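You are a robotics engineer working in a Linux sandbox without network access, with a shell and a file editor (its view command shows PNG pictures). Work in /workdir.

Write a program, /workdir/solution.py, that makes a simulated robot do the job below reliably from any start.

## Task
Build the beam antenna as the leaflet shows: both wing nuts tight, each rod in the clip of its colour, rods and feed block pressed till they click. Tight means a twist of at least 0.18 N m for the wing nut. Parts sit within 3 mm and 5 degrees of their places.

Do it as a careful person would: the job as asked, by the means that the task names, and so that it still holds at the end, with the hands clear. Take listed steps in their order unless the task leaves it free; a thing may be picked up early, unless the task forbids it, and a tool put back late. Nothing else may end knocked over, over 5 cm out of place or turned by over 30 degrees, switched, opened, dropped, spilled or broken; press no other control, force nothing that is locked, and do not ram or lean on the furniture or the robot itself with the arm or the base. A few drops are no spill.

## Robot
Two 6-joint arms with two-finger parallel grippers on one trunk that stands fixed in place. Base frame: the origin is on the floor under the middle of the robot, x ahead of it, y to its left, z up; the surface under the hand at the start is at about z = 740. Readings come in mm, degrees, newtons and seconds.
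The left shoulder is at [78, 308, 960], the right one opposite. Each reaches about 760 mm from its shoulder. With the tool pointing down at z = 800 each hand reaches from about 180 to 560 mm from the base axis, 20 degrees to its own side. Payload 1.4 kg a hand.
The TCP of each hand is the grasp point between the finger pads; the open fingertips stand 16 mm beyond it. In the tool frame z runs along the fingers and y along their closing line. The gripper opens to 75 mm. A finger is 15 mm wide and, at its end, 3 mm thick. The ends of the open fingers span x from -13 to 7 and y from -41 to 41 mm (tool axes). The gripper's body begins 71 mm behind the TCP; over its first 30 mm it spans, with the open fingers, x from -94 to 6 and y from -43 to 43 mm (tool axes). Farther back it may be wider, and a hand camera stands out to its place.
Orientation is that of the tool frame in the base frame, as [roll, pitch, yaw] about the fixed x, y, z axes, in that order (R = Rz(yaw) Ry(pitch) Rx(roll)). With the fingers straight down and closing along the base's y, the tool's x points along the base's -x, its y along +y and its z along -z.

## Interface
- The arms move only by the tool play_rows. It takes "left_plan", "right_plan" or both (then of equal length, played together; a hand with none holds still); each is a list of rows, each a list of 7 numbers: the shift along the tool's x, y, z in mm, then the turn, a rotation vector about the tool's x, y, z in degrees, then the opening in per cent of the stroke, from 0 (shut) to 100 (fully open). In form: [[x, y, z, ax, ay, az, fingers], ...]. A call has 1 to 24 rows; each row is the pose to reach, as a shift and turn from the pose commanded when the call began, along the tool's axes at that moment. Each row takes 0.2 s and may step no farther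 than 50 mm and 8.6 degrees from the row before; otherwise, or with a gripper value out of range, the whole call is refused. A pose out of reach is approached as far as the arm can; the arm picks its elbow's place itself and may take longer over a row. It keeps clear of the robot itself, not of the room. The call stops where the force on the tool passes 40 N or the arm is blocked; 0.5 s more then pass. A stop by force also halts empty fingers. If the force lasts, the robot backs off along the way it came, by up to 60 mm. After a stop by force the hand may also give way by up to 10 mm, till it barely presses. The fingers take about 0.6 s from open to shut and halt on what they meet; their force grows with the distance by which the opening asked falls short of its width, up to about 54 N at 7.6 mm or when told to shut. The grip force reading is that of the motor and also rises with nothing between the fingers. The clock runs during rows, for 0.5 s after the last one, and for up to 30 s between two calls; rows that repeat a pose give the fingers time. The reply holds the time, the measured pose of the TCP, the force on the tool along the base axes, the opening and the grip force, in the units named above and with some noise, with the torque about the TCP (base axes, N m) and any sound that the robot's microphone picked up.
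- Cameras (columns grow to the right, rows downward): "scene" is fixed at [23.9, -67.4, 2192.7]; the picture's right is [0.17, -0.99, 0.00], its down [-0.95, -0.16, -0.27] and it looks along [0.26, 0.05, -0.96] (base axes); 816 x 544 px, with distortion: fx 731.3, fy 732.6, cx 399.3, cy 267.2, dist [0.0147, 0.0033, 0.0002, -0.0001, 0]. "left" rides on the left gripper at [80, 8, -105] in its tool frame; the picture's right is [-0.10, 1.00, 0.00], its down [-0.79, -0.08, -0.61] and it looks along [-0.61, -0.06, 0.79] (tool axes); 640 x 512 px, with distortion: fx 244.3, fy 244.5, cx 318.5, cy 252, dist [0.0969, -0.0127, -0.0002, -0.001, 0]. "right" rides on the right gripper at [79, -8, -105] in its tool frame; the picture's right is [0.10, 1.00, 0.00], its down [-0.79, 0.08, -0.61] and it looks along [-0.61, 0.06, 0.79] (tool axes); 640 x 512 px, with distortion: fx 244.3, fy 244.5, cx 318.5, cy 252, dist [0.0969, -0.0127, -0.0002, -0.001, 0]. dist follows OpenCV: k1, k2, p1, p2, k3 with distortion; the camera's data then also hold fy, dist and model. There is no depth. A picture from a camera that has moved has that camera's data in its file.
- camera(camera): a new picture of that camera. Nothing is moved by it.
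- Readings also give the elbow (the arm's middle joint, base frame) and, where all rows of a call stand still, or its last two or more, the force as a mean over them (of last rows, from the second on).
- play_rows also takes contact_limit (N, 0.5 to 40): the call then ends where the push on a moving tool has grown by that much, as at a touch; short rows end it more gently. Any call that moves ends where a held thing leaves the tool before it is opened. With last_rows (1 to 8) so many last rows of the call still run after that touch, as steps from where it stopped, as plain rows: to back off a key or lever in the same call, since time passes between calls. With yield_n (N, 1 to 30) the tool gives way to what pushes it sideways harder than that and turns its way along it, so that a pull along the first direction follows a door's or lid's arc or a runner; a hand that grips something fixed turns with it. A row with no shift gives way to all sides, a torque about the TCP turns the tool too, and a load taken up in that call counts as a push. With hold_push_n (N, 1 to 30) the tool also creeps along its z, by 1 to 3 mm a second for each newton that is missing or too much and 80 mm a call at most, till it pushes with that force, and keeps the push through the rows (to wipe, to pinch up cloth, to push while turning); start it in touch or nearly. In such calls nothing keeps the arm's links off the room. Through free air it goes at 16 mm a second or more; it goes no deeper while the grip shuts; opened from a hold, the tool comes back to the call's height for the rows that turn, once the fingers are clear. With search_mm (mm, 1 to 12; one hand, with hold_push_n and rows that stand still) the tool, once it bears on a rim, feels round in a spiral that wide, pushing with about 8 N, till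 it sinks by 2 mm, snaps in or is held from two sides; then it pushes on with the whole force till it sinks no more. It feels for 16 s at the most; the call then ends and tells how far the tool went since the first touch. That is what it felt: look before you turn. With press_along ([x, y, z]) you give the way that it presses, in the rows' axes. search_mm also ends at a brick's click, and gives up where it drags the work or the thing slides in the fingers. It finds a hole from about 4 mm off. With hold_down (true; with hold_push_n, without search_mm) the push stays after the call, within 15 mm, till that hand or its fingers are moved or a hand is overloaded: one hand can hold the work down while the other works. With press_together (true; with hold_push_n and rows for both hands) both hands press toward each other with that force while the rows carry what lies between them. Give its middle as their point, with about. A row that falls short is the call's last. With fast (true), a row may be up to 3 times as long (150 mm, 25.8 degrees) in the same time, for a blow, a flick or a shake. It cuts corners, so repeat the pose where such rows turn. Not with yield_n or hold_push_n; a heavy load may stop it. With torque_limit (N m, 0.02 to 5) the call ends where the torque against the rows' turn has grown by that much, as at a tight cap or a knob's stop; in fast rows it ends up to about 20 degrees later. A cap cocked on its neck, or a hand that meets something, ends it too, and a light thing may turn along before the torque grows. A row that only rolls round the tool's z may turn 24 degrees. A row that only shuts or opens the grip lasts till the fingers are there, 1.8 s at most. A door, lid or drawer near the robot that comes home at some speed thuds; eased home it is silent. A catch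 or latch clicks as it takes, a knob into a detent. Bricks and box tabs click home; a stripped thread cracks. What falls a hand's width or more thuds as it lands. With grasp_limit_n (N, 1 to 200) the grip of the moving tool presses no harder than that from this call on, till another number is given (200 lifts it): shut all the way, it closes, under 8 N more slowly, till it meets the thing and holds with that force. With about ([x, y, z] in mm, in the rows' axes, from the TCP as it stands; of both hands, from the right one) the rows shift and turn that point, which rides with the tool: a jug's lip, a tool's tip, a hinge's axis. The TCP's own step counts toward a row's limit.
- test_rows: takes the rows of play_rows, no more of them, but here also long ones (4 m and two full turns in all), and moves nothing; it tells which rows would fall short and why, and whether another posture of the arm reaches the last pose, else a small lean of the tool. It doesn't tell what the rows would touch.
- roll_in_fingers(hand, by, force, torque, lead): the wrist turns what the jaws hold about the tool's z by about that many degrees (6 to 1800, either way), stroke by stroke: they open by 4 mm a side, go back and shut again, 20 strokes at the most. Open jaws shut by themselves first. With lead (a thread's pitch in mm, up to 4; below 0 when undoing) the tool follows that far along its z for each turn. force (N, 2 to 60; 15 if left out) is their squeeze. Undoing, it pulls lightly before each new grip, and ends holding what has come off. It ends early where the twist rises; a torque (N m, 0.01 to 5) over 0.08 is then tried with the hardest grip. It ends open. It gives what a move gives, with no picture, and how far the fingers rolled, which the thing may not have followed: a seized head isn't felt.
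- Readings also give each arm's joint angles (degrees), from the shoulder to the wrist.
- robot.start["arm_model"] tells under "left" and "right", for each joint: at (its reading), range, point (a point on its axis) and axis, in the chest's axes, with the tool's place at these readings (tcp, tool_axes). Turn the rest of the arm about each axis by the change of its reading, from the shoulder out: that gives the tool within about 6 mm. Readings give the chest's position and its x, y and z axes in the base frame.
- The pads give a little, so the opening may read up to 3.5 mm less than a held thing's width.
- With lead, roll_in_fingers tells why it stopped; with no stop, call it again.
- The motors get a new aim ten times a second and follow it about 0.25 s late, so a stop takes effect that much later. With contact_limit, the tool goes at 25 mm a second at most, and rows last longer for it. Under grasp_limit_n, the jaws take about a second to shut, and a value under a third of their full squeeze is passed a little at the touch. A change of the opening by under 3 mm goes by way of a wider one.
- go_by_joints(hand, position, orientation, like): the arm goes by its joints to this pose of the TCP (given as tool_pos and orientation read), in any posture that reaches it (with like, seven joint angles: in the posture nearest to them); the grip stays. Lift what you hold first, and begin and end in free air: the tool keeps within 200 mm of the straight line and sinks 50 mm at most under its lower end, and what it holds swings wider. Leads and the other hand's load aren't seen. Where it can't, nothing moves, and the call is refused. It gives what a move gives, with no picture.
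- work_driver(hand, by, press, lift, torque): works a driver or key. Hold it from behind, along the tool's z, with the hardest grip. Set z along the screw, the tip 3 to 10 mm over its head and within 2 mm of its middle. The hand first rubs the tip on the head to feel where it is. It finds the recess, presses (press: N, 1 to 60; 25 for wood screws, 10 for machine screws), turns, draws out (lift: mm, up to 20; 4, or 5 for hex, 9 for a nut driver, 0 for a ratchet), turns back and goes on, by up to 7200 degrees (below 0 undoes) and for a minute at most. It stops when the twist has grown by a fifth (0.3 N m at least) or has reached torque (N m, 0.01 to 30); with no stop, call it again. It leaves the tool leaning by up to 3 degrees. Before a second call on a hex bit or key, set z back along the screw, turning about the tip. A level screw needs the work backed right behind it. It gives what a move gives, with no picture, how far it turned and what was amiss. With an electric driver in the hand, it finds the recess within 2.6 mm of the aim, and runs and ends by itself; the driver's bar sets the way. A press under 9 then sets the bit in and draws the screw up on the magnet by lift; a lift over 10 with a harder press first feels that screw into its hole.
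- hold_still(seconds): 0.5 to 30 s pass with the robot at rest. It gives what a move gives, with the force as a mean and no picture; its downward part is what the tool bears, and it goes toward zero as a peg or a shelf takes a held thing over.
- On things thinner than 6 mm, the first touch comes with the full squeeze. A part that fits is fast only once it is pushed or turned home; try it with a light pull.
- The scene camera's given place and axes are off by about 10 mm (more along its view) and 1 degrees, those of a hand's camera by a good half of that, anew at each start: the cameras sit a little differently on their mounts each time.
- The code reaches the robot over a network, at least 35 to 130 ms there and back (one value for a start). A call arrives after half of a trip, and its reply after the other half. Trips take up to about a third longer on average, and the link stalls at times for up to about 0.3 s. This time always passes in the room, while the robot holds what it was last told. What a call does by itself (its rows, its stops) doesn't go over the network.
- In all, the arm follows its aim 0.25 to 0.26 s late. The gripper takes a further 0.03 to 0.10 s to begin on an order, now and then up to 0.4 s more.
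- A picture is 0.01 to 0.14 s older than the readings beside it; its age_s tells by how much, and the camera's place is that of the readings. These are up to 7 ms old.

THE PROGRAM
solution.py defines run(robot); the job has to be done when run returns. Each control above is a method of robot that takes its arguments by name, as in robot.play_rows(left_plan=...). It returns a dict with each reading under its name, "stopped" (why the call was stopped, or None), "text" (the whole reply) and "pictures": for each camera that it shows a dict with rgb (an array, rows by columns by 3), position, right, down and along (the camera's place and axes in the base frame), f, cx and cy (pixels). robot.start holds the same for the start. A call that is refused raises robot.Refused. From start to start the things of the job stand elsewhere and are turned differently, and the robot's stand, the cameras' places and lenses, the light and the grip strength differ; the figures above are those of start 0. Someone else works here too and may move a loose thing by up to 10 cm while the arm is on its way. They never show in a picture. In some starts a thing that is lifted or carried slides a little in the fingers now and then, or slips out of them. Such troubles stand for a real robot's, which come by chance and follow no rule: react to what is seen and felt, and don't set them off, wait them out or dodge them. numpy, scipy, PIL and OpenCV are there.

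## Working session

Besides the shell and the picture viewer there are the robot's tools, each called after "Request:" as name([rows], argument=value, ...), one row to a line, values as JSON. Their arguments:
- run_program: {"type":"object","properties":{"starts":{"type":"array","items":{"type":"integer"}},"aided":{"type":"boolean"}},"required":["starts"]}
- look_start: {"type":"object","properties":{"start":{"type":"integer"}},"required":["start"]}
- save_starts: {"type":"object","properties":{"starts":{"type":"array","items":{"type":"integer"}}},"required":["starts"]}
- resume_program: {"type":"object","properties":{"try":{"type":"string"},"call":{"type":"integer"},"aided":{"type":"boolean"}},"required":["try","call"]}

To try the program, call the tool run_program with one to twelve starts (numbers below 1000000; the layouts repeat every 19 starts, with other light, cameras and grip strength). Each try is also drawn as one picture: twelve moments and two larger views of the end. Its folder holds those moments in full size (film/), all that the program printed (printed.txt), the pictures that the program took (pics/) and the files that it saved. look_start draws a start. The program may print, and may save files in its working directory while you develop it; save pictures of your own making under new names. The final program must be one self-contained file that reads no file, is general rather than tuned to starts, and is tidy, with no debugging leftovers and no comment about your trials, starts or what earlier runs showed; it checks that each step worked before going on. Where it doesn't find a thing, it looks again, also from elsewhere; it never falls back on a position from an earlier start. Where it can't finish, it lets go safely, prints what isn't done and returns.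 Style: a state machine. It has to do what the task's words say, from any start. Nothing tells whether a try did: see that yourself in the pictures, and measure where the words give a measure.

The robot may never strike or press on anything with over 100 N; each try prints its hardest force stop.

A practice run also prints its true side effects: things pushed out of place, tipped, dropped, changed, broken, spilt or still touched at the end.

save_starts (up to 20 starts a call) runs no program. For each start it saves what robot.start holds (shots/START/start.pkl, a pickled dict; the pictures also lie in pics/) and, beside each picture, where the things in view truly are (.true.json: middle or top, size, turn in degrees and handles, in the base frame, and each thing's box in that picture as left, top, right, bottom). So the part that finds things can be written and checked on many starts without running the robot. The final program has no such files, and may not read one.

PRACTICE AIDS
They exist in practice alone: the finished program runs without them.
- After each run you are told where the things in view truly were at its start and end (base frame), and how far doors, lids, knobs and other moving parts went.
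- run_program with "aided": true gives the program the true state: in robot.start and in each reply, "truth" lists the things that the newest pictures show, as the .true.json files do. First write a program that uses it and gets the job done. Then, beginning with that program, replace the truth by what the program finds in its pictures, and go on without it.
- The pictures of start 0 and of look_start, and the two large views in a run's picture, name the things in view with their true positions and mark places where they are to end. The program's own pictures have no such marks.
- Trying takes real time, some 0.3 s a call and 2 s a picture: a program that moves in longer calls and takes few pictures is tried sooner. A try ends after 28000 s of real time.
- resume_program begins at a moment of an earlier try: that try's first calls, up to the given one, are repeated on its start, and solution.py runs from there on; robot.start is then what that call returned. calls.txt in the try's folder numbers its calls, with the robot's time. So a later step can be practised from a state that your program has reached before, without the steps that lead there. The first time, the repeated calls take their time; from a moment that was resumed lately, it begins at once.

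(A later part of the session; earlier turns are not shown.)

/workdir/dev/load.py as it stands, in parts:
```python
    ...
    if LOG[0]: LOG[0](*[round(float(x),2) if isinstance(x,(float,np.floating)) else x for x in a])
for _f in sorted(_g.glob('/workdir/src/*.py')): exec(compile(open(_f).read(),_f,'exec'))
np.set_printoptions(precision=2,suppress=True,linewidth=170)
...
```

```bash
cd /workdir/dev; sed -i "s#_g.glob('/workdir/src/\*.py')#_g.glob(os.environ.get('SRC','/workdir/src')+'/*.py')#" load.py; export SRC=/tmp/src_031; (python t18.py 0 1 2 3 4 5 6 7 8 9 > /tmp/c.txt 2>&1 & python t18.py 10 11 12 13 14 15 16 17 18 > /tmp/d.txt 2>&1; wait); diff <(cat /tmp/c.txt /tmp/d.txt | cut -d' ' -f1,3-) <(cat /tmp/a.txt /tmp/b.txt | cut -d' ' -f1,3-); unset SRC; cd ..; python build.py; cat build.py; awk 'length>122 {print FILENAME": "FNR": "$0}' src/*.py | grep -v "note("; cat src/e_chain.py
```

```text
2771 lines; used once: ['put_down', 'start_nut', 'tighten', 'inspect', 'recover']
long: [1032, 2218, 2274, 2478]
"""concatenates src/*.py into out/solution.py without the note() lines"""
import glob,re,os,ast
s=''.join(open(f).read() for f in sorted(glob.glob('/workdir/src/*.py')))
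s=re.sub(r'(?m)^ *note\(.*\n','',s)
os.makedirs('/workdir/out',exist_ok=True); open('/workdir/out/solution.py','w').write(s); tree=ast.parse(s)
words=re.findall(r'\w+',s)
import collections; c=collections.Counter(words)
defs=[n.name for n in ast.walk(tree) if isinstance(n,(ast.FunctionDef,ast.ClassDef))]+[t.id for n in tree.body if isinstance(n,ast.Assign) for x in n.targets for t in ast.walk(x) if isinstance(t,ast.Name)]
print(len(s.splitlines()),'lines; used once:',[d for d in defs if c[d]<2])
for f in ast.walk(tree):
    if isinstance(f,ast.FunctionDef):
        st={n.id for n in ast.walk(f) if isinstance(n,ast.Name) and isinstance(n.ctx,ast.Store)}|{a.arg for a in f.args.args}; ld={n.id for n in ast.walk(f) if isinstance(n,ast.Name) and isinstance(n.ctx,ast.Load)}
        if u:=st-ld-{'_','self'}: print('unused',f.name,u)
print('long:',[i+1 for i,l in enumerate(s.splitlines()) if len(l)>125])
src/c_views.py: 200:     pose, found, information = fit(shape, pose if start is None else start, [view], doubt / 6, (5, 3, 2), others, pose, 260)
src/c_views.py: 208:     return max((fit(shape, nudge(pose @ middle, step) @ inverse(middle), [view], doubt, (12, 6, 3, 2), others, pose, 200)[:2]
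src/f_parts.py: 55:     for zone, sample, tolerance in ((top < 0, top < -3, (0.1, 0.1, 0.05)), (top > 0, (top > 3) & (foot < 35), (0.25, 0.2, 0.1))):
src/g_arm.py: 81:         costs = (np.maximum(0, 16 - room) / 14) ** 2 + 0.4 * np.maximum(0, 4 - room) + (np.maximum(0, 62 - elbow) / 26) ** 2
src/g_arm.py: 163:         if rises == 3 and norm((self.poses(goal)[0] - self.pose)[:3, 3]) > 70 and obstacles.clearance(self.pose, balls) < 15:
src/h_route.py: 192:             costs = np.where(skew < limit, risk + (skew / limit) ** 2 + 0.6 * (depth - depths[0]) / np.ptp(depths), np.inf)
src/i_job.py: 98:                 state = State.RECOVER if self.again("trouble", 30) else State.DONE if state is State.FINISH else State.FINISH
src/i_job.py: 136:             if (joints := arm.viewpoint(target, height, swing)) is not None and norm(arm.base - target) < 700 + 300 * (not second):
src/i_job.py: 194:             slid, score = max((slid, score), search(shape, held, view, spread(9, 1, 9, 4, 30, 4), starts=40), key=lambda r: r[1])
src/i_job.py: 300:                 (865, None, name, [(-70, 70, 0, False), (70, 70, -30, False), (70, -70, 0, False), (-70, -70, 30, False)]),
src/i_job.py: 403:         moved, score = search(shape, pose, view, spread(3, 1, 3, 5, 10, 5, axes=view.tool), others, 1 if found > 0.65 else 12)


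# ---------------------------------------------------------------------------- arm geometry


def wrap(degrees):
    return (degrees + 180) % 360 - 180


class Chain:
    """The joints of one arm as its readings describe them, in the robot's base frame."""

    # Points of the hand, and how far the robot keeps each from its cross beam and from the shoulder.
    OUTLINE = np.array([(0, -38, 12, 1), (0, 38, 12, 1), (84, 0, -119, 1), (-40, -13, -69, 1), (-40, 13, -69, 1),
                        (-45, 0, -167, 1)])
    BERTHS = np.array([36, 36, 52, 96, 96, 73])

    def __init__(self, model, chest):
        used = [i for i, (low, high) in enumerate(model["range"]) if high > low]
        self.used, self.at, self.limits = used, np.array(model["at"])[used], np.array(model["range"])[used]
        self.points, self.axes = np.array(model["point"])[used] + chest, unit(np.array(model["axis"])[used])
        self.home = frame(model["tool_axes"][0], model["tool_axes"][2], np.array(model["tcp"]) + chest)
        self.wrist = self.points[5] + self.axes[5] * ((self.points[4] - self.points[5]) @ self.axes[5])

    def forward(self, joints):
        """For rows of joint angles: the tool's poses, and each joint's axis and a point on it."""
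        turns = np.radians(np.atleast_2d(joints) - self.at)
        T = np.tile(np.eye(4), (len(turns), 1, 1))
        axes, points = [], []
        for axis, point, t in zip(self.axes, self.points, turns.T):
            axes.append(T[:, :3, :3] @ axis)
            points.append(T[:, :3, :3] @ point + T[:, :3, 3])
            K = cross(np.eye(3), axis)
            step = np.tile(np.eye(4), (len(turns), 1, 1))
            step[:, :3, :3] += np.sin(t)[:, None, None] * K + (1 - np.cos(t))[:, None, None] * (K @ K)
            step[:, :3, 3] = point - step[:, :3, :3] @ point
            T = T @ step
        return T @ self.home, np.stack(axes, 1), np.stack(points, 1)

    def solve(self, poses):
        """The elbow-up joint angles for rows of poses. Out of reach, the elbow's angle falls below its range."""
        def flat(v, radial):
            return (v * radial).sum(-1) + 1j * v[..., 2]

        normal, base = self.axes[1], self.points[0]
        ahead = cross(normal, Z)
        shoulder, elbow, hinge, wrist = (flat(p - base, ahead) for p in (*self.points[1:4], self.wrist))
        upper, fore, link, along = elbow - shoulder, hinge - elbow, wrist - hinge, self.home[:3, 2]
        goal = poses[:, :3, :3] @ carry(inverse(self.home), self.wrist) + poses[:, :3, 3] - base
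        radial = unit(goal * [1, 1, 0])
        pitch = np.exp(1j * np.angle(flat(poses[:, :3, 2], radial) / flat(along, ahead)))
        span = flat(goal, radial) - link * pitch - shoulder
        cosine = (abs(span) ** 2 - abs(upper) ** 2 - abs(fore) ** 2) / (2 * abs(upper * fore))
        bend = np.angle(fore / upper) + np.arccos(cosine.clip(-1, 1))
        lift = -np.angle(span / (upper + fore * np.exp(-1j * bend)))
        swing = np.angle((radial[:, 0] + 1j * radial[:, 1]) / (ahead[0] + 1j * ahead[1])) * self.axes[0, 2]
        lean = np.arcsin((poses[:, :3, 2] * cross(Z, radial)).sum(1).clip(-1, 1)) - np.arcsin(along @ normal)
        pin = flat(self.axes[4], ahead) * pitch
        pin = np.einsum("nij,ni->nj", poses[:, :3, :3], pin.real[:, None] * radial + pin.imag[:, None] * Z)
        roll = np.radians(heading(self.axes[4] @ self.home[:3, :3])) - np.arctan2(pin[:, 1], pin[:, 0])
        joints = wrap(self.at + np.degrees(np.column_stack([
            swing, lift, bend, -np.angle(pitch) - lift - bend, lean * np.sign(cross(self.axes[4], along) @ normal),
            roll * np.sign(self.axes[5] @ along)])))
        joints[:, 2] -= 200 * np.maximum(cosine - 1, 0)
        return joints

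    def room(self, joints):
        """How many degrees each posture has left to a limit, to a stretched elbow or to the robot's own body."""
        low, high = self.limits.T
        room = np.minimum(joints - np.maximum(low, [-180, -180, 30, -180, 15, -180]),
                          np.minimum(high, [180, 180, 180, 180, 165, 180]) - joints).min(-1)
        tools = self.forward(joints[room > -6])[0]
        x, y, z = tools[:, :3].transpose(1, 0, 2) @ self.OUTLINE.T - self.points[0][:, None, None]
        gaps = np.minimum(np.hypot(np.maximum(x - 80, 0), np.maximum(z + 77, 0)), np.hypot(x, y) - 37) - self.BERTHS
        room[room > -6] = np.minimum(room[room > -6], gaps.min(1) / 2 - 2)
        return room

    def weights(self, joints):
        """Roughly the torque that gravity puts on each joint, in N m."""
        tool, axes, points = self.forward(joints)
        hand = tool[:, :3, :3] @ [-44, 0, -120] + tool[:, :3, 3]
        torque = np.zeros((len(tool), 6))
        for weight, place, count in ((7.8, points[:, 2], 2), (8.8, points[:, 3], 3), (8.8, hand, 6)):
            torque[:, :count] += (axes * cross(place[:, None] - points, -weight * Z)).sum(2)[:, :count] / 1000
        return torque


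def differences(A, B):
    turns = Rotation.from_matrix(A[:, :3, :3] @ B[:, :3, :3].transpose(0, 2, 1)).as_rotvec()
    return np.c_[A[:, :3, 3] - B[:, :3, 3], np.degrees(turns)]


class Calibration:
    """Where a hand and its camera truly are on the bench, learnt from the pictures.

    The unknowns, six each: the arm's stand; each joint's offset, sag, backlash and scale; the camera's mount.
    """

    DOUBT = np.r_[25, 25, 12, 1.2, 1.2, 2.5, [2] * 6, 0.1, 0.3, 0.3, 0.7, 0.7, 0.7, [0.06] * 6, [1] * 6,
                  5, 4, 6, 0.6, 0.6, 0.6]
    USUAL = np.r_[[0] * 18, -0.17, -0.03, -0.03, -0.03, -0.06, -0.03, [0] * 12]
    GRAIN = np.diag([0.15, 0.15, 0.15, 0.04, 0.04, 0.04]) ** 2

    def __init__(self, chain, stand, mount):
        self.chain, self.given_stand, self.given_mount = chain, stand @ shift(chain.points[0]), mount
        self.values, self.covariance = self.USUAL.copy(), np.diag(self.DOUBT ** 2)
        self.sights, self.glances = [], []

    @property
    def stand(self):
        return nudge(self.given_stand, self.values[:6]) @ shift(-self.chain.points[0])

    @property
    def mount(self):
        return nudge(self.given_mount, self.values[30:])

    @property
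    def usual_errors(self):
        return self.errors(np.array([0, 60, 80, 40, 90, 0.0]), 0)[0]

    def terms(self, joints, slack):
        joints = np.atleast_2d(joints)
        return np.stack([np.ones_like(joints), self.chain.weights(joints), np.clip(slack / 0.2, -1, 1) + 0 * joints,
                         (joints - [0, 40, 90, 40, 90, 0]) / 100], 1)

    def errors(self, joints, slack):
        return (self.terms(joints, slack) * self.values[6:30].reshape(4, 6)).sum(1)

    def tools(self, joints, slack=0.0):
        return self.stand @ self.chain.forward(joints + self.errors(joints, slack))[0]

    def joints(self, poses, slack=0.0):
        """The readings at which the tool truly has these poses."""
        true = self.chain.solve(inverse(self.stand) @ poses)
        return true - self.errors(true - self.errors(true, slack), slack)

    def cameras(self, joints, slack):
        """The camera's poses, and how they change with the unknowns."""
        stand, terms = self.stand, self.terms(joints, slack)
        tool, axes, points = self.chain.forward(joints + (terms * self.values[6:30].reshape(4, 6)).sum(1))
        tool, axes, points = stand @ tool, axes @ stand[:3, :3].T, carry(stand, points)
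        camera = tool @ self.mount
        eye = camera[:, None, :3, 3]
        J = np.zeros((len(camera), 36, 6))
        J[:, :6] = np.eye(6)
        J[:, 3:6, :3] = np.radians(cross(np.eye(3), eye - points[:, :1]))
        turns = np.concatenate([np.radians(cross(axes, eye - points)), axes], 2)
        J[:, 6:30] = (terms[..., None] * turns[:, None]).reshape(-1, 24, 6)
        J[:, 30:33, :3] = J[:, 33:, 3:] = tool[:, :3, :3].transpose(0, 2, 1)
        return camera, J.transpose(0, 2, 1)

    def expect(self, joints, slack):
        camera, J = self.cameras(joints, slack)
        return camera[0], J[0] @ self.covariance @ J[0].T + 6 * self.GRAIN

    def trust(self, information):
        return information @ np.linalg.inv(2 * np.eye(6) + self.GRAIN @ information)

    def add_sight(self, joints, slack, camera, information):
        """A picture of the board put the camera at this pose on the bench."""
        self.sights.append((joints, slack, camera, self.trust(information)))
        self.update()

    def add_glance(self, mount, information):
        """A picture of the fingers put the camera at this pose in the tool frame."""
        self.glances.append((mount, self.trust(information) / (1 + len(self.glances) / 4)))
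        self.update()

    def update(self):
        for _ in range(3):
            H = np.diag(1 / self.DOUBT ** 2)
            pull = H @ (self.USUAL - self.values)
            rows = [(difference(mount, self.mount), np.eye(36)[30:], W) for mount, W in self.glances]
            if self.sights:
                joints, slack, seen, trust = (np.array(part) for part in zip(*self.sights))
                camera, J = self.cameras(joints, slack)
                rows += zip(differences(seen, camera), J, trust)
            for off, J, W in rows:
                misfit = off @ np.linalg.solve(np.eye(6) + W @ J @ self.covariance @ J.T, W) @ off
                W = W / (1 + misfit / 25)
                H, pull = H + J.T @ W @ J, pull + J.T @ W @ off
            covariance = np.linalg.inv(H)
            self.values = self.values + covariance @ pull
        self.covariance = covariance
```

```bash
cd /workdir && python build.py && wc -l out/solution.py && awk 'length>120 {print FILENAME": "FNR": "length}' src/*.py | head -50
```

```text
2771 lines; used once: ['put_down', 'start_nut', 'tighten', 'inspect', 'recover']
long: [1032, 2218, 2274, 2478]
2771 out/solution.py
src/c_views.py: 200: 124
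src/c_views.py: 208: 125
src/f_board.py: 131: 122
src/f_parts.py: 55: 129
src/f_parts.py: 287: 122
src/f_parts.py: 343: 122
src/f_parts.py: 367: 121
src/g_arm.py: 81: 124
src/g_arm.py: 163: 125
src/g_arm.py: 344: 147
src/h_route.py: 145: 122
src/h_route.py: 192: 123
src/i_job.py: 98: 125
src/i_job.py: 136: 131
src/i_job.py: 155: 124
src/i_job.py: 167: 121
src/i_job.py: 194: 129
src/i_job.py: 300: 123
src/i_job.py: 348: 207
src/i_job.py: 402: 121
src/i_job.py: 403: 126
src/i_job.py: 578: 121
src/i_job.py: 664: 121
```

```bash
cd /workdir && cat src/i_job.py
```

```text
# ---------------------------------------------------------------------------- the job

RIMS = {"rod": 8.6, "feed": 7.2, "bracket": STUD_TOP - BOOM_TOP}
FEELING = (0, 0, 0, 0.6, 0.8, 1, 1.2, 1.4, 1.6, 1.8, 2, 2.2)
PITCH, AMPLE_TWIST = 1.05, 0.42


class State(enum.Enum):
    LOCATE = "find the board"
    SURVEY = "look over the bench"
    SEEK = "look for a missing part"
    CHOOSE = "choose the next move"
    PICK = "take hold of a part"
    LIFT = "lift it"
    CARRY = "carry it"
    PUT_DOWN = "put it down for a better grip"
    INSERT = "set it in its place"
    PRESS = "press it home"
    START_NUT = "start a nut on its stud"
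    TIGHTEN = "turn the nut by one stroke"
    INSPECT = "check the finished antenna"
    RECOVER = "get clear after a mishap"
    FINISH = "let go and draw back"
    DONE = "done"


def at_rest(name, pose):
    """A seen pose made exact if the part plainly stands or lies flat, and the doubt about it."""
    kind = kind_of(name)
    core = carry(pose, CORES[kind])
    for down in (-Z, X, -X) if kind in ("rod", "feed") else (-Z,):
        down = pose[:3, :3] @ down
        level = turn(angle(down, -Z) * unit(cross(down, -Z)), core) @ pose
        flat = angle(down, -Z) < 6.5 and (kind != "rod" or abs(angle(pose[:3, 1], Z) - 90) < 3)
        if flat and abs(laid(kind, level)[2, 3] - level[2, 3]) < 1.6:
            return laid(kind, level), spread(1.2, 1.2, 0.2, 0.6, 0.6, 2)
    return pose, spread(1.2, 1.2, 0.8, 2.5, 2.5, 2)


def gap(A, B):
    """How far two poses are apart, a degree counting like a millimetre."""
    off = difference(A, B)
    return norm(off[:3]) + norm(off[3:])


def aligned(held, grasp, share):
    """A part's pose in the tool frame once the closing fingers have centred it, and turned it by this share."""
    line, point = held[:3, :3] @ grasp[:3, 1], carry(held @ grasp, (0, 0, 12))
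    return shift(0, -point[1], 0) @ turn(share * angle(line, Y) * unit(cross(line, Y)), point) @ held


def turning(pose, degrees, axis):
    """The poses of a hand that turns a nut clockwise by each of these angles."""
    return np.array([shift(0, 0, -PITCH * a / 360) @ turn(-a * Z, axis) @ pose for a in degrees])


def stroke_length(arm, tool, axis, opening, obstacles):
    """How far the hand can turn a nut from this pose."""
    angles = np.arange(0, 216, 5)
    tools = turning(tool, angles, axis)
    joints = arm.solve(tools)
    free = (arm.chain.room(joints) > 4) & (arm.room(shift(0, 0, RISE) @ tools) > 1)
    free[1:] &= abs(np.diff(joints, axis=0)).max(1) < 30
    count = np.argmin(np.r_[free, False])
    if count:
        free[:count:2] = obstacles.clearance(tools[:count:2], hand_balls(round(opening))) > 1
    return 5 * (np.argmin(np.r_[free, False]) - 1)


class Builder:
    """The state machine. Each state is a method that does one step, checks it, and names the next state."""

    def __init__(self, robot):
        self.robot, self.bench = robot, Bench()
        self.arms = [Arm(robot, side, self.bench) for side in ("left", "right")]
        self.grasps = {kind: Grasps(kind, self.arms) for kind in RESTS}
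        self.arm, self.name = self.arms[0], None
        self.route = self.plan = self.goal = self.origin = self.grip_doubt = self.threading = None
        self.doubts, self.hints, self.views, self.avoided = {}, {}, [], []
        self.aside, self.taps = np.zeros(6), 0
        self.counts, self.shunned = collections.Counter(), collections.defaultdict(list)
        self.problem, self.inspected = None, False

    def run(self, state=State.LOCATE):
        while state is not State.DONE:
            note("STATE", state, self)
            try:
                state = getattr(self, state.name.lower())()
            except Exception as trouble:
                note("TROUBLE", trouble)
                self.problem = f"{trouble} (step: {state.value})"
                if state in (State.PICK, State.LIFT):
                    self.shunned[self.name].append(self.plan)
                elif self.arm.load and self.goal is not None:
                    self.avoided.append(self.goal)
                state = State.RECOVER if self.again("trouble", 30) else State.DONE if state is State.FINISH else State.FINISH
        if self.todo:
            print(f"Not done: {', '.join(self.todo)}. Last problem: {self.problem}.")
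        else:
            print("The antenna is built.")

    # ------------------------------------------------------------------ helpers

    @property
    def todo(self):
        return [name for name in ORDER if name not in self.bench.mounted]

    def again(self, what, most):
        """Counts one more try at something, and tells whether that is still within bounds."""
        self.counts[what] += 1
        return self.counts[what] <= most

    def use(self, arm):
        """Changes over to this arm. Its aim is given anew, since a stop of the other arm resets it too."""
        if arm is not self.arm:
            self.arm.park()
            self.arm, arm.aim_known = arm, False

    def give_up(self, problem):
        self.problem = problem
        return State.FINISH

    def lose(self, name, near):
        """Forgets where a part is, but for the point near which it was last."""
        note("LOST", name, near)
        self.bench.loose.pop(name, None)
        self.hints[name], self.threading = np.array([*near[:2], MAT]), None
        return State.SEEK

    def scan(self, target, height, swing=0, second=False):
        """Takes a picture of a point with the nearer hand, or with the other one if it can."""
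        arms = sorted(self.arms, key=lambda arm: norm(arm.base - target) - 60 * (arm is self.arm), reverse=second)
        for arm in arms:
            if (joints := arm.viewpoint(target, height, swing)) is not None and norm(arm.base - target) < 700 + 300 * (not second):
                self.use(arm)
                arm.transit(joints, 10)
                self.views = self.views[-17:] + [arm.look()]
                return self.views[-1]
        return None

    def recognise_parts(self, area, least=None, fallen=None):
        """Enters the missing parts that the latest pictures show. Gives the spots that deserve a closer look.

        A part that may have fallen is also looked for on top of the boom.
        """
        missing = [name for name in self.todo if name not in self.bench.loose]
        found, doubtful = find_parts(self.views, missing, self.bench, area)
        if fallen in missing and not (fallen in found and found[fallen].sure):
            seen = find_fallen(self.views, fallen, self.bench, area, self.bench.boom @ seats(fallen))
            if seen.score > max(0.45, found[fallen].score if fallen in found else 0):
                found[fallen] = seen
        for name, seen in found.items():
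            note("seen", name, seen.score, seen.margin, carry(seen.pose, shape_of(name).middle), angle(seen.pose[:3, 2], Z))
            if seen.sure or least and seen.score > least:
                self.bench.loose[name], self.doubts[name] = at_rest(name, seen.pose)
            else:
                self.hints[name] = seen.pose[:3, 3]
        return doubtful

    def follow(self, name, view, play=(0.5, 0.5, 0.1, 0.3, 0.3, 1)):
        """Finds a loose part anew near its known pose. Tells whether it is still there."""
        shape, pose, others = shape_of(name), self.bench.loose[name], self.bench.things(name)
        doubt = self.doubts[name] + spread(*play)
        near, found, remaining = refine(shape, pose, view, doubt, others)
        moved, score = search(shape, pose, view, 4 * doubt + spread(4, 4, 0.3, 1, 1, 6), others, 1 if found > 0.7 else 6)
        note("follow", name, found, score, difference(near, pose), difference(moved, pose))
        if score > found + 0.08:
            near, found, remaining = refine(shape, moved, view, doubt + spread(2, 2, 0, 0, 0, 2), others)
        if found > 0.45:
            self.bench.loose[name], self.doubts[name] = near, remaining
        return found > 0.45

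    def exposure(self, tool):
        """How much of the part at hand the camera would see with the tool at this pose."""
        eye, name = (tool @ self.arm.calibration.mount)[:3, 3], self.name
        return exposure(shape_of(name), self.bench.loose[name], eye, self.bench.things(name))

    def lookout(self, tool):
        """The lowest pose over this one from which the camera has a good view of the part at hand."""
        heights = np.array([0, 25, 50, 80])
        poses = np.array([shift(0, 0, height) @ tool for height in heights])
        merits = np.minimum([self.exposure(pose) for pose in poses], 0.8) - heights / 400
        return poses[np.argmax(merits * (self.arm.room(poses) > 0))]

    def watch_load(self, view):
        """Measures how the part sits in the fingers. Gives how far it has slid, or raises Trouble if it is gone."""
        arm, shape, held = self.arm, shape_of(self.name), self.arm.load[1]
        view = arm.close_up(view)
        kept, found, _ = refine(shape, held, view, self.grip_doubt)
        slid, score = search(shape, held, view, spread(4, 0.4, 4, 0.7, 8, 0.7), starts=2 if found > 0.7 else 8)
        if score < 0.5:
            slid, score = max((slid, score), search(shape, held, view, spread(9, 1, 9, 4, 30, 4), starts=40), key=lambda r: r[1])
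        note("load", found, score, arm.opening, difference(kept, held), difference(slid, held))
        if arm.opening < 0.7 or max(found, score) < 0.3 and arm.opening < max(1.5, self.plan.width - 4):
            arm.load = None
            raise Trouble(f"the {self.name} slipped out of the fingers")
        if score > max(found + 0.07 + 0.01 * gap(slid @ shift(shape.middle), held @ shift(shape.middle)), 0.45):
            kept, _, self.grip_doubt = refine(shape, slid, view, spread(2, 0.3, 2, 0.5, 4, 0.5))
        arm.load = self.name, kept
        return gap(kept @ shift(shape.middle), held @ shift(shape.middle))

    def over_seat(self, height, aside):
        """The tool's pose that puts the held part at this height over its seat, and this far aside."""
        return shift(0, 0, height) @ nudge(self.bench.boom @ self.goal, aside) @ inverse(self.arm.load[1])

    def miss(self):
        """How far a new picture shows the held part to be from its seat."""
        self.arm.look(learn=False)
        return difference(self.arm.pose @ self.arm.load[1], self.bench.boom @ self.goal)

    def lower(self, rim, depth):
        """Lowers the held part toward its seat. Gives how far off it ends, or None if it needs carrying anew.

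        Each time the aim allows for how far the part has missed so far; later aims also feel round the place.
        """
        arm, self.taps = self.arm, self.taps + 1
        if self.taps > 12:
            self.avoided += [self.goal] * 4
            self.shunned[self.name].append(self.plan)
            return None
        feel = np.array([np.cos(2.4 * self.taps), np.sin(2.4 * self.taps), 0, 0, 0, 0]) * FEELING[self.taps - 1]
        if self.taps == 1 and self.watch_load(arm.look()) > 6:
            return None
        arm.slide(self.over_seat(rim + 8, self.aside + feel), 0.2, rest=2)
        if self.watch_load(arm.look()) > 6:
            return None
        arm.slide(self.over_seat(depth, self.aside + feel), 0.07, via=[self.over_seat(rim + 3, self.aside + feel)])
        off = self.miss()
        note("tap", self.taps, self.aside[[0, 1, 5]], feel[:2], off, arm.force, arm.clicked)
        self.aside = np.clip(self.aside - 0.55 * (off - feel) * [1, 1, 0, 0, 0, 1], -4, 4)
        return off

    def offset(self, name, seat, view):
        """How far a picture shows a part to be from a pose in the boom's frame. None if it is not there."""
        shape, pose = shape_of(name), self.bench.boom @ seat
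        others = [(shape_of(key), self.bench.boom @ place) for key, place in self.bench.mounted.items() if key != name]
        seen, found = search(shape, pose, view, spread(0.7, 0.7, 3, 2, 2, 2), [(BOOM, self.bench.boom), *others], 4)
        note("offset", name, found, difference(seen, pose))
        return difference(seen, pose) if found > 0.45 else None

    # ------------------------------------------------------------------ states

    def locate(self):
        start, views = self.robot.start, []
        for camera, picture in start["pictures"].items():
            views.append(View(picture))
            if camera != "scene":
                hide_hand(views[-1], read_pose(start, camera), start[camera + "_grip_width"], 14)
        stand = find_stand(views)
        for arm in self.arms:
            arm.calibration = Calibration(arm.chain, stand, arm.mount)
            arm.study_fingers([start["pictures"][arm.side]], arm.opening)
            arm.look(start["pictures"][arm.side])
        for arm in sorted(self.arms, key=lambda arm: -arm.sign * start[arm.side + "_tool_pos"][1]):
            arm.jump(arm.parking)
        return State.SURVEY

    def survey(self):
        """Looks over the whole bench with both hands, which also teaches each where it truly is."""
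        middle, swing = np.mean([arm.base[1] for arm in self.arms]), (0, 40, -40)[self.counts["survey"] % 3]
        if not self.again("survey", 5):
            return self.give_up("a part could not be found")
        self.views = []
        for arm in self.arms:
            self.use(arm)
            rows = [y for y in (400, 240, 80, -80, -240, -400) if (y - middle) * arm.sign > 0][::arm.sign]
            for x, opening, row in ((-150, 45, rows), (70, 10, rows[::-1])):
                pictures = []
                for y in row:
                    if (joints := arm.viewpoint(np.array([x, y, MAT]), 885, swing)) is not None:
                        arm.transit(joints, opening)
                        pictures.append(arm.picture())
                        if y == row[-1] and self.counts["survey"] == 1:
                            arm.study_fingers(pictures, arm.opening)
                        self.views.append(arm.look(pictures[-1]))
        if not all(arm.calibration.sights for arm in self.arms):
            self.problem = "the work board could not be found"
            return State.SURVEY
        doubtful = self.recognise_parts(AREA, fallen=self.name)
        for name in self.todo:
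            if name not in self.bench.loose and name not in self.hints and doubtful:
                self.hints[name] = doubtful.pop(0)
        return State.SEEK

    def seek(self):
        """Looks closely where a missing part may be, then round that place, then everywhere."""
        missing = [name for name in self.todo if name not in self.bench.loose]
        hinted = [name for name in missing if name in self.hints]
        if not hinted:
            needed = missing and (missing[0] == self.todo[0] or self.counts["survey"] < 2)
            return State.SURVEY if needed else State.CHOOSE
        name, near = hinted[0], self.hints[hinted[0]]
        if not self.again(("seek", name), 12):
            return self.give_up(f"the {name} could not be found")
< truncated lines 297-404 >
...pening, found, score, difference(pose, self.origin), difference(moved, pose))
        if score > found + 0.1:
            pose, found, remaining = refine(shape, moved, view, 4 * doubt, others)
        if self.exposure(view.tool) < 0.5:
            pose, remaining = starts[0], 4 * doubt
        elif found < 0.4:
            return False
        if not max(1, plan.width - 4) < arm.opening < plan.width + 1.5 + skew / 2:
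            return False
        axes = np.kron(np.eye(2), view.tool[:3, :3])
        arm.load, self.grip_doubt = (self.name, inverse(view.tool) @ pose), axes.T @ remaining @ axes
        return True

    def lift(self):
        """Lifts the part, unless it only needs pressing home, or has clicked in and would take the boom along."""
        arm, name, boom = self.arm, self.name, self.bench.boom
        self.goal, self.avoided, self.counts["carry"] = None, [], 0
        seat = min(seats(name), key=lambda seat: gap(boom @ seat, self.origin))
        if kind_of(name) != "nut" and gap(boom @ seat, self.origin) < 18 and self.again(("repress", name), 2):
            self.goal, self.taps, self.aside, arm.clicked = seat, 0, np.zeros(6), False
            return State.PRESS
        if self.counts["click", name] and self.origin[2, 3] > BOOM_TOP - 5:
            return self.give_up(f"the {name} has clicked in, but does not sit right")
        arm.lift_out()
        return State.CARRY

    def carry(self):
        arm, name = self.arm, self.name
        self.watch_load(arm.look())
        held = arm.load[1]
        if self.again("carry", 10):
            impatience = 0.4 + 0.6 * self.counts["put down", name]
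            cost, goal, mounting = self.route.destination(arm, held, self.origin, impatience, self.avoided)
        else:
            cost, goal, mounting = self.route.anywhere(arm, held, self.origin, self.avoided)
        if cost == np.inf:
            self.shunned[name].append(self.plan)
            goal, mounting = self.origin, False
        self.goal, self.taps = inverse(self.bench.boom) @ goal if mounting else goal, 0
        self.aside = np.r_[0.8 * unit((goal[:3, 3] - arm.base)[:2]), 0, 0, 0, 0]
        arm.hover(goal @ inverse(held), RISE + 4)
        return State.PUT_DOWN if not mounting else State.START_NUT if kind_of(name) == "nut" else State.INSERT

    def put_down(self):
        arm, name = self.arm, self.name
        if self.watch_load(arm.look()) > 6:
            return State.CARRY
        held = arm.load[1]
        tool = self.goal @ inverse(held)
        arm.slide(shift(0, 0, 6) @ tool, 0.25, rest=0)
        arm.slide(shift(0, 0, -1.5) @ tool, 0.1)
        note("put", difference(arm.pose, tool), arm.force)
        pose = arm.pose @ held
        arm.let_go(min(STROKE, max(arm.opening, 3) + SPARE_OPENING))
        self.counts["early" if self.route.early else "put down", name] += 1
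        self.bench.loose[name], self.doubts[name] = settled(kind_of(name), pose), spread(2, 2, 0.2, 0.6, 0.6, 3)
        self.draw_back()
        return State.CHOOSE if self.follow(name, arm.look()) else self.lose(name, pose[:3, 3])

    def insert(self):
        arm, name, kind = self.arm, self.name, kind_of(self.name)
        if not self.again(("insert", name), 50):
            return self.give_up(f"the {name} would not go into its place")
        rim, arm.clicked = RIMS[kind], False
        if (off := self.lower(rim, 0.5)) is None:
            return State.CARRY
        if off[2] > rim - 2.2 and norm(off[:2]) < 1.5 and kind != "bracket":
            arm.press(arm.pose, 6, arm.load[1][:3, 3])
            off = self.miss()
            note("pushed", off, arm.force, arm.clicked)
        return State.PRESS if arm.clicked or off[2] < (3 if kind == "bracket" else rim - 2.2) else State.INSERT

    def press(self):
        arm, name, kind = self.arm, self.name, kind_of(self.name)
        point, off = arm.load[1][:3, 3], difference(arm.pose @ arm.load[1], self.bench.boom @ self.goal)
        tool = self.over_seat(0, off.clip(-1, 1) * [1, 1, 0, 0, 0, 0])
        for force in (3,) if kind == "bracket" else (5, 9, 13, 17, 22):
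            clicked = arm.clicked
            arm.press(tool, force, point)
            note("press", force, difference(arm.pose @ shift(point), tool @ shift(point)), arm.force, arm.clicked)
            if clicked or arm.clicked and force > 8:
                break
        arm.press(tool, 0, point)
        if kind != "bracket" and not arm.clicked:
            off = self.offset(name, self.goal, arm.look(learn=False))
            if off is not None and off[2] > 3.5:
                return State.INSERT
        arm.let_go(arm.opening + SPARE_OPENING)
        self.bench.mount(name, self.goal)
        self.counts["click", name] += arm.clicked
        arm.back_off()
        off = self.offset(name, self.goal, arm.look())
        if off is not None and abs(off[2]) < 2 and (arm.clicked or kind == "bracket" or abs(off[2]) < 0.8):
            return State.CHOOSE
        if off is None and arm.clicked:
            return State.CHOOSE
        return self.unseat(name, self.goal, off)

    def unseat(self, name, seat, off):
        """Notes that a part is this far off its seat, or, with None, that it is gone from there."""
        self.bench.mount(name, None)
        if off is None:
            return self.lose(name, seat[:3, 3])
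        self.bench.loose[name], self.doubts[name] = nudge(self.bench.boom @ seat, off), spread(1, 1, 1, 2, 2, 2)
        return State.CHOOSE

    def start_nut(self):
        arm, name = self.arm, self.name
        if not self.again(("insert", name), 50):
            return self.give_up(f"the {name} would not start on its stud")
        if (off := self.lower(0, -3.5)) is None:
            return State.CARRY
        if norm(off[:2]) > 1.3 + FEELING[self.taps - 1] / 2 + 0.3 * self.counts["false start", name]:
            return State.START_NUT
        seat = self.bench.boom @ self.goal
        tool, axis = seat @ inverse(arm.load[1]), seat[:3, 3]
        run = max(30, stroke_length(arm, tool, axis, arm.opening + SPARE_OPENING, self.route.now))
        first = min(40, run // 2)
        self.twist(shift(0, 0, -3) @ tool, axis, first)
        tool = turning(tool, [first], axis)[0]
        note("started", run, difference(arm.pose, tool), arm.force, arm.torque)
        if not self.holds_fast(tool):
            self.counts["false start", name] += 1
            arm.slide(shift(0, 0, RISE) @ tool, 0.2, rest=2)
            return State.CARRY
        self.twist(shift(0, 0, -1) @ tool, axis, run - first)
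        self.bench.loose[name], self.threading = turning(seat, [run], axis)[0], name
        arm.let_go(arm.opening + SPARE_OPENING)
        return State.TIGHTEN

    def holds_fast(self, tool):
        """Tries with a light pull, up and to both sides, whether the held nut has caught the thread."""
        arm, places = self.arm, []
        arm.slide(shift(0, 0, 4) @ tool, 0.1, rest=0)
        for side in (7, -7):
            arm.slide(shift(side, 0, 4) @ tool, 0.15)
            places.append((arm.pose @ arm.load[1])[0, 3])
            note("tug", difference(arm.pose, tool), arm.force)
        if places[0] - places[1] > 8:
            return False
        arm.slide(shift(0, 0, -1) @ tool, 0.1, via=[shift(0, 0, 4) @ tool])
        return True

    def twist(self, tool, axis, run):
        """Turns the held nut clockwise. Tells whether the twist rose before the end of the stroke."""
        path = self.arm.solve(turning(tool, np.r_[2, np.linspace(6, run - 3, run // 8 + 1), run], axis))
        try:
            self.arm.play(path + self.arm.lead(path), torque_limit=0.25)
        except Trouble:
            return True
        return False

    def wring(self, axis):
        """Turns the held nut on in small steps. Tells whether the twist became ample."""
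        arm = self.arm
        for tool in turning(arm.pose, range(6, 55, 6), axis):
            joints = arm.solve(tool)
            if arm.chain.room(joints)[0] < -1:
                break
            arm.play([joints[0] + arm.lead(joints)[0]] * 3)
            twist = arm.torque[2] + cross(arm.pose[:3, 3] - axis, arm.force)[2] / 1000
            note("wring", twist, difference(arm.pose, tool), arm.force)
            if twist > AMPLE_TWIST:
                return True
        return False

    def best_stroke(self, nut):
        """The arm, grasp, and length of the next stroke."""
        grasps, obstacles, best = self.grasps["nut"], self.bench.obstacles(self.name), (0, None, None, 0)
        costs = grasps.reach(nut[None])[:, 0]
        costs += grasps.crowding(nut, np.isfinite(costs).any(0) & (abs(grasps.angles) <= 50), obstacles, (RISE,))
        for a, k in np.argwhere(costs < 3.5):
            arm = self.arms[a]
            run = stroke_length(arm, nut @ grasps.poses[k], nut[:3, 3], grasps.widths[k] + SPARE_OPENING, obstacles)
            score = run * (1 if arm is self.arm else 0.7) * (1 - tilts(grasps.poses[k]) / 200) / (1 + 0.15 * costs[a, k])
            best = max(best, (score, arm, k, run), key=lambda option: option[0])
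        return best[1:]

    def tighten(self):
        name, bench, grasps = self.name, self.bench, self.grasps["nut"]
        if not self.again(("stroke", name), 70):
            return self.give_up(f"the {name} would not get tight")
        arm, k, run = self.best_stroke(bench.loose[name])
        if arm is None:
            return self.give_up(f"no hand can turn the {name}")
        if norm((self.arm.pose - bench.loose[name])[:3, 3]) < 35:
            self.arm.rise(RISE - 4, 0.5)
        self.use(arm)
        grasp, opening = grasps.poses[k], grasps.widths[k] + SPARE_OPENING
        expected = bench.loose[name]
        arm.hover(expected @ grasp, RISE - 4, opening)
        if not self.follow_nut(arm.look()):
            if not self.find_nut():
                return self.lose(name, expected[:3, 3])
            if gap(bench.loose[name], expected) > 12:
                return State.TIGHTEN
            self.use(arm)
            arm.hover(bench.loose[name] @ grasp, RISE - 4, opening)
            arm.look()
        nut = bench.loose[name]
        tool, axis = nut @ grasp, nut[:3, 3]
        if angle(nut[:3, 0], expected[:3, 0]) > 3.5:
            planned, run = run, stroke_length(arm, tool, axis, opening, bench.obstacles(name))
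            if run < max(10, planned / 2):
                return State.TIGHTEN
        arm.slide(tool, 0.3, rest=0)
        arm.settle(tool, 1.3, 2, (0, 0, 12))
        note("stroke", arm.side, run, grasps.angles[k], difference(tool, arm.pose))
        arm.grip(0)
        tight = False
        if abs(arm.opening + 1 - grasps.widths[k]) < 3.5:
            before = arm.pose
            tight = self.twist(shift(0, 0, -0.7) @ tool, axis, run) and self.wring(axis)
            turned = (heading(before[:3, 1]) - heading(arm.pose[:3, 1]) + 30) % 360 - 30
            note("turned", turned, tight, arm.reply["stopped"], arm.force, arm.torque)
            bench.loose[name] = turning(nut, [turned], axis)[0]
        arm.let_go(opening)
        if not tight:
            return State.TIGHTEN
        arm.rise()
        if not self.follow_nut(arm.look()) and not self.find_nut():
            return self.lose(name, axis)
        seat = inverse(bench.boom) @ bench.loose[name]
        if seat[2, 3] > NUT_SEAT + 2.2:
            self.problem = f"the {name} jams above its seat"
            return State.TIGHTEN if self.again(("jam", name), 2) else State.FINISH
        bench.mount(name, seat)
        self.threading = None
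        return State.CHOOSE

    def follow_nut(self, view):
        """Finds how high the nut sits on its stud and how it is turned. Tells whether it is there."""
        name, bench = self.name, self.bench
        nut = bench.loose[name]
        nut = shift(*carry(bench.boom, seats(name)[0][:3, 3])[:2], nut[2, 3]) @ turn(heading(nut[:3, 0]) * Z)
        shape, others = SHAPES["nut"], bench.things(name)
        seen, found = search(shape, nut, view, spread(0.4, 0.4, 0.4, 0.3, 0.3, 6), others)
        note("nut", found, seen[2, 3], difference(seen, nut))
        if found < 0.55:
            other, score = search(shape, nut, view, spread(0.4, 0.4, 1.5, 0.3, 0.3, 50), others, 16)
            note("nut?", score, other[2, 3], difference(other, nut))
            seen, found = (other, score) if score > found + 0.06 else (seen, found)
        if found > 0.44:
            bench.loose[name] = shift(*nut[:2, 3], seen[2, 3]) @ turn(heading(seen[:3, 0]) * Z)
        return found > 0.44

    def find_nut(self):
        """Looks for the nut on its stud from several sides."""
        for swing in (0, 50, -50):
            if (view := self.scan(self.bench.loose[self.name][:3, 3], 860, swing)) and self.follow_nut(view):
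                return True
        return False

    def inspect(self):
        """Looks at every part once more, from other sides if need be. One that is off its seat is taken up again."""
        bench, view = self.bench, None
        for name, seat in sorted(bench.mounted.items(), key=lambda item: item[1][1, 3]):
            offsets = []
            for swing in (None, 0, 50, -50):
                view = view if swing is None else self.scan(seat[:3, 3], 880, swing)
                if view and norm((view.tool - seat)[:2, 3]) < 130 and (off := self.offset(name, seat, view)) is not None:
                    offsets.append(off)
                    if norm(off[:3]) < 2 and norm(off[3:]) < 4.5:
                        break
            else:
                off = np.median(offsets, axis=0) if offsets else None
                if off is None or kind_of(name) in ("rod", "feed") and off[2] > 1.5:
                    self.problem = f"the {name} is not in its place"
                    return self.unseat(name, seat, off)
        self.inspected = True
        return State.FINISH

    def recover(self):
        arm, name = self.arm, self.name
        if arm.load and arm.opening < self.plan.width - 4:
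            arm.load = None
        if arm.load:
            arm.lift_out()
            return State.CARRY
        near = arm.pose[:3, 3]
        if arm.pose[2, 3] < 850:
            arm.grip(min(STROKE, max(arm.asked, arm.opening + SPARE_OPENING * (arm.asked < 1))))
            arm.back_off()
        if self.threading:
            return State.TIGHTEN
        if name in self.todo and name not in self.bench.loose and name not in self.hints:
            return self.lose(name, near)
        return State.CHOOSE if self.counts["survey"] else State.SURVEY

    def finish(self):
        if self.arm.load and self.again("put back", 1):
            arm, tool = self.arm, self.origin @ inverse(self.arm.load[1])
            if gap(arm.pose, tool) > 3:
                arm.approach(shift(0, 0, 8) @ tool)
                arm.slide(tool, 0.1)
            arm.let_go(arm.opening + SPARE_OPENING)
            arm.back_off()
        for arm in self.arms:
            arm.park()
        return State.DONE


def run(robot):
    Builder(robot).run()
```

```bash
cd /workdir && sed -n 290,408p src/i_job.py
```

```text
        hinted = [name for name in missing if name in self.hints]
        if not hinted:
            needed = missing and (missing[0] == self.todo[0] or self.counts["survey"] < 2)
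            return State.SURVEY if needed else State.CHOOSE
        name, near = hinted[0], self.hints[hinted[0]]
        if not self.again(("seek", name), 12):
            return self.give_up(f"the {name} could not be found")
        area = np.clip([near[:2] - 150, near[:2] + 150], *AREA)
        for height, least, fallen, looks in (
                (865, None, None, [(0, 0, 0, False), (0, 0, 55, False)]),
                (865, None, name, [(-70, 70, 0, False), (70, 70, -30, False), (70, -70, 0, False), (-70, -70, 30, False)]),
                (835, 0.5, name, [(0, 0, -55, False), (0, 0, 20, False), (0, 0, 0, True)])):
            for x, y, swing, second in looks:
                target = (near if x else self.hints[name]) + [x, y, 0]
                above = max(0, target[2] - MAT - 15)
                self.scan(np.array([*np.clip(target[:2], *AREA), MAT + above]), height + above, swing, second)
            self.recognise_parts(area, least, fallen if self.name else None)
            if name in self.bench.loose:
                break
        self.hints = {key: spot for key, spot in self.hints.items() if key != name and key not in self.bench.loose}
        return State.SEEK

    def choose(self):
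        """Plans the next pick: the next part, or one that would get out of reach or is in the way."""
        bench, todo = self.bench, self.todo
        self.views = []
        if not todo:
            return State.FINISH if self.inspected else State.INSPECT
        if todo[0] not in bench.loose:
            return State.SEEK
        for k, name in enumerate(todo[1:], 1):
            if name in bench.loose and self.endangered(name, todo[0]) and self.counts["early", name] < 2:
                if self.take_on(Route(self.grasps[kind_of(name)], bench, name, todo[:k])):
                    return State.PICK
        if self.take_on(Route(self.grasps[kind_of(todo[0])], bench, todo[0])):
            return State.PICK
        ends = bench.loose[todo[0]], bench.boom @ seats(todo[0])[0]
        for name in sorted(bench.loose, key=lambda name: norm((bench.loose[name] - ends[0])[:3, 3]))[1:]:
            pose = bench.loose.pop(name)
            helps = Route(self.grasps[kind_of(todo[0])], bench, todo[0]).pick().cost < np.inf
            bench.loose[name] = pose
            if helps and self.take_on(Route(self.grasps[kind_of(name)], bench, name, todo[:todo.index(name)], pose)):
                return State.PICK
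        if self.again(("stuck", todo[0]), 2):
            return self.lose(todo[0], ends[0][:3, 3])
        return self.give_up(f"the {todo[0]} lies where no hand can get at it")

    def endangered(self, name, first):
        """Whether a part is hard to get at, or will be once another one is on the boom."""
        bench, grasps, pose = self.bench, self.grasps[kind_of(name)], self.bench.loose[name]
        if bench.mounted and norm((pose - bench.boom @ seats(first)[0])[:2, 3]) > 280:
            return False
        later = bench.obstacles(name, upcoming(bench, [first]))
        cost = np.inf if covered(name, pose, later, SKY) else grasps.gripping(pose, later).min()
        return cost > 2 or cost > 0.8 and cost > grasps.gripping(pose, bench.obstacles(name)).min() + 0.8

    def take_on(self, route):
        self.route, self.name, self.plan = route, route.name, route.pick(self.shunned[route.name])
        note("plan", self.name, self.plan.cost, self.plan.arm and self.plan.arm.side, self.plan.width, self.plan.opening, route.early, self.plan.arm and tilts(self.bench.loose[self.name] @ self.plan.before))
        return self.plan.cost < np.inf

    def pick(self):
        arm, plan, name, bench = self.plan.arm, self.plan, self.name, self.bench
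        if not self.again(("pick", name), 20):
            return self.give_up(f"the {name} could not be brought to its place")
        self.use(arm)
        planned = bench.loose[name]
        ready = planned @ plan.before @ shift(0, 0, -BACK_OFF)
        lookout = self.lookout(ready)
        arm.approach(lookout, plan.opening)
        if not self.follow(name, arm.look()):
            self.shunned[name].append(plan)
            return self.lose(name, planned[:3, 3])
        self.origin, goal = bench.loose[name], bench.loose[name] @ plan.before
        off = difference(goal, planned @ plan.before)
        expected, strain = arm.strain(np.array([planned @ plan.before, goal]))
        if norm(off[:3]) > 4 or norm(off[3:]) > 8 or strain > expected + 0.4 and self.again(("replan", name), 4):
            return State.CHOOSE
        if gap(lookout, ready) > 1:
            arm.slide(ready, rest=2)
            arm.look()
        arm.slide(goal @ shift(0, 0, -19), 0.3, rest=0)
        arm.settle(goal @ shift(0, 0, -19), 1.5, 2, height=3)
        arm.slide(goal, 0.2, rest=0)
        off = arm.settle(goal, 1.0, 5, (0, 0, 12), 1.2)
        note("at grasp", off, arm.force)
        if norm(off[:3]) < 4:
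            arm.grip(0, 4)
            if self.measure_grip(arm.look(learn=False)):
                del bench.loose[name]
                return State.LIFT
        self.shunned[name].append(plan)
        arm.let_go(plan.opening)
        self.draw_back()
        return State.CHOOSE if self.follow(name, arm.look(), (2, 2, 0.5, 3, 3, 6)) else self.lose(name, planned[:3, 3])

    def draw_back(self):
        """Takes the open hand off a loose part, to where its camera sees that part."""
        self.arm.back_off()
        if gap(lookout := self.lookout(self.arm.pose), self.arm.pose) > 1:
            self.arm.slide(lookout, rest=2)

    def measure_grip(self, view):
        """Finds how the part sits in the fingers that have just closed on it. Tells whether they hold it."""
        arm, plan, shape = self.arm, self.plan, shape_of(self.name)
        skew = angle(plan.before[:3, 1], plan.after[:3, 1])
        hide_hand(view, view.tool, arm.opening, 1)
        doubt = self.doubts[self.name] + spread(0.3, 0.5, 0.3, 1.5, 1, 1.5, axes=view.tool)
        doubt += spread(1, 0.5, 1, 4, 5, 4, axes=view.tool) * (skew / 15) ** 2
        starts = [view.tool @ aligned(inverse(view.tool) @ self.origin, plan.after, share)
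                  for share in ((1, 0.7, 0.35, 0) if skew > 4 else (1,))]
        others = self.bench.things(self.name)
        pose, found, remaining = max((refine(shape, start, view, doubt, others) for start in starts), key=lambda r: r[1])
        moved, score = search(shape, pose, view, spread(3, 1, 3, 5, 10, 5, axes=view.tool), others, 1 if found > 0.65 else 12)
        note("grip", arm.opening, found, score, difference(pose, self.origin), difference(moved, pose))
        if score > found + 0.1:
            pose, found, remaining = refine(shape, moved, view, 4 * doubt, others)
        if self.exposure(view.tool) < 0.5:
            pose, remaining = starts[0], 4 * doubt
```

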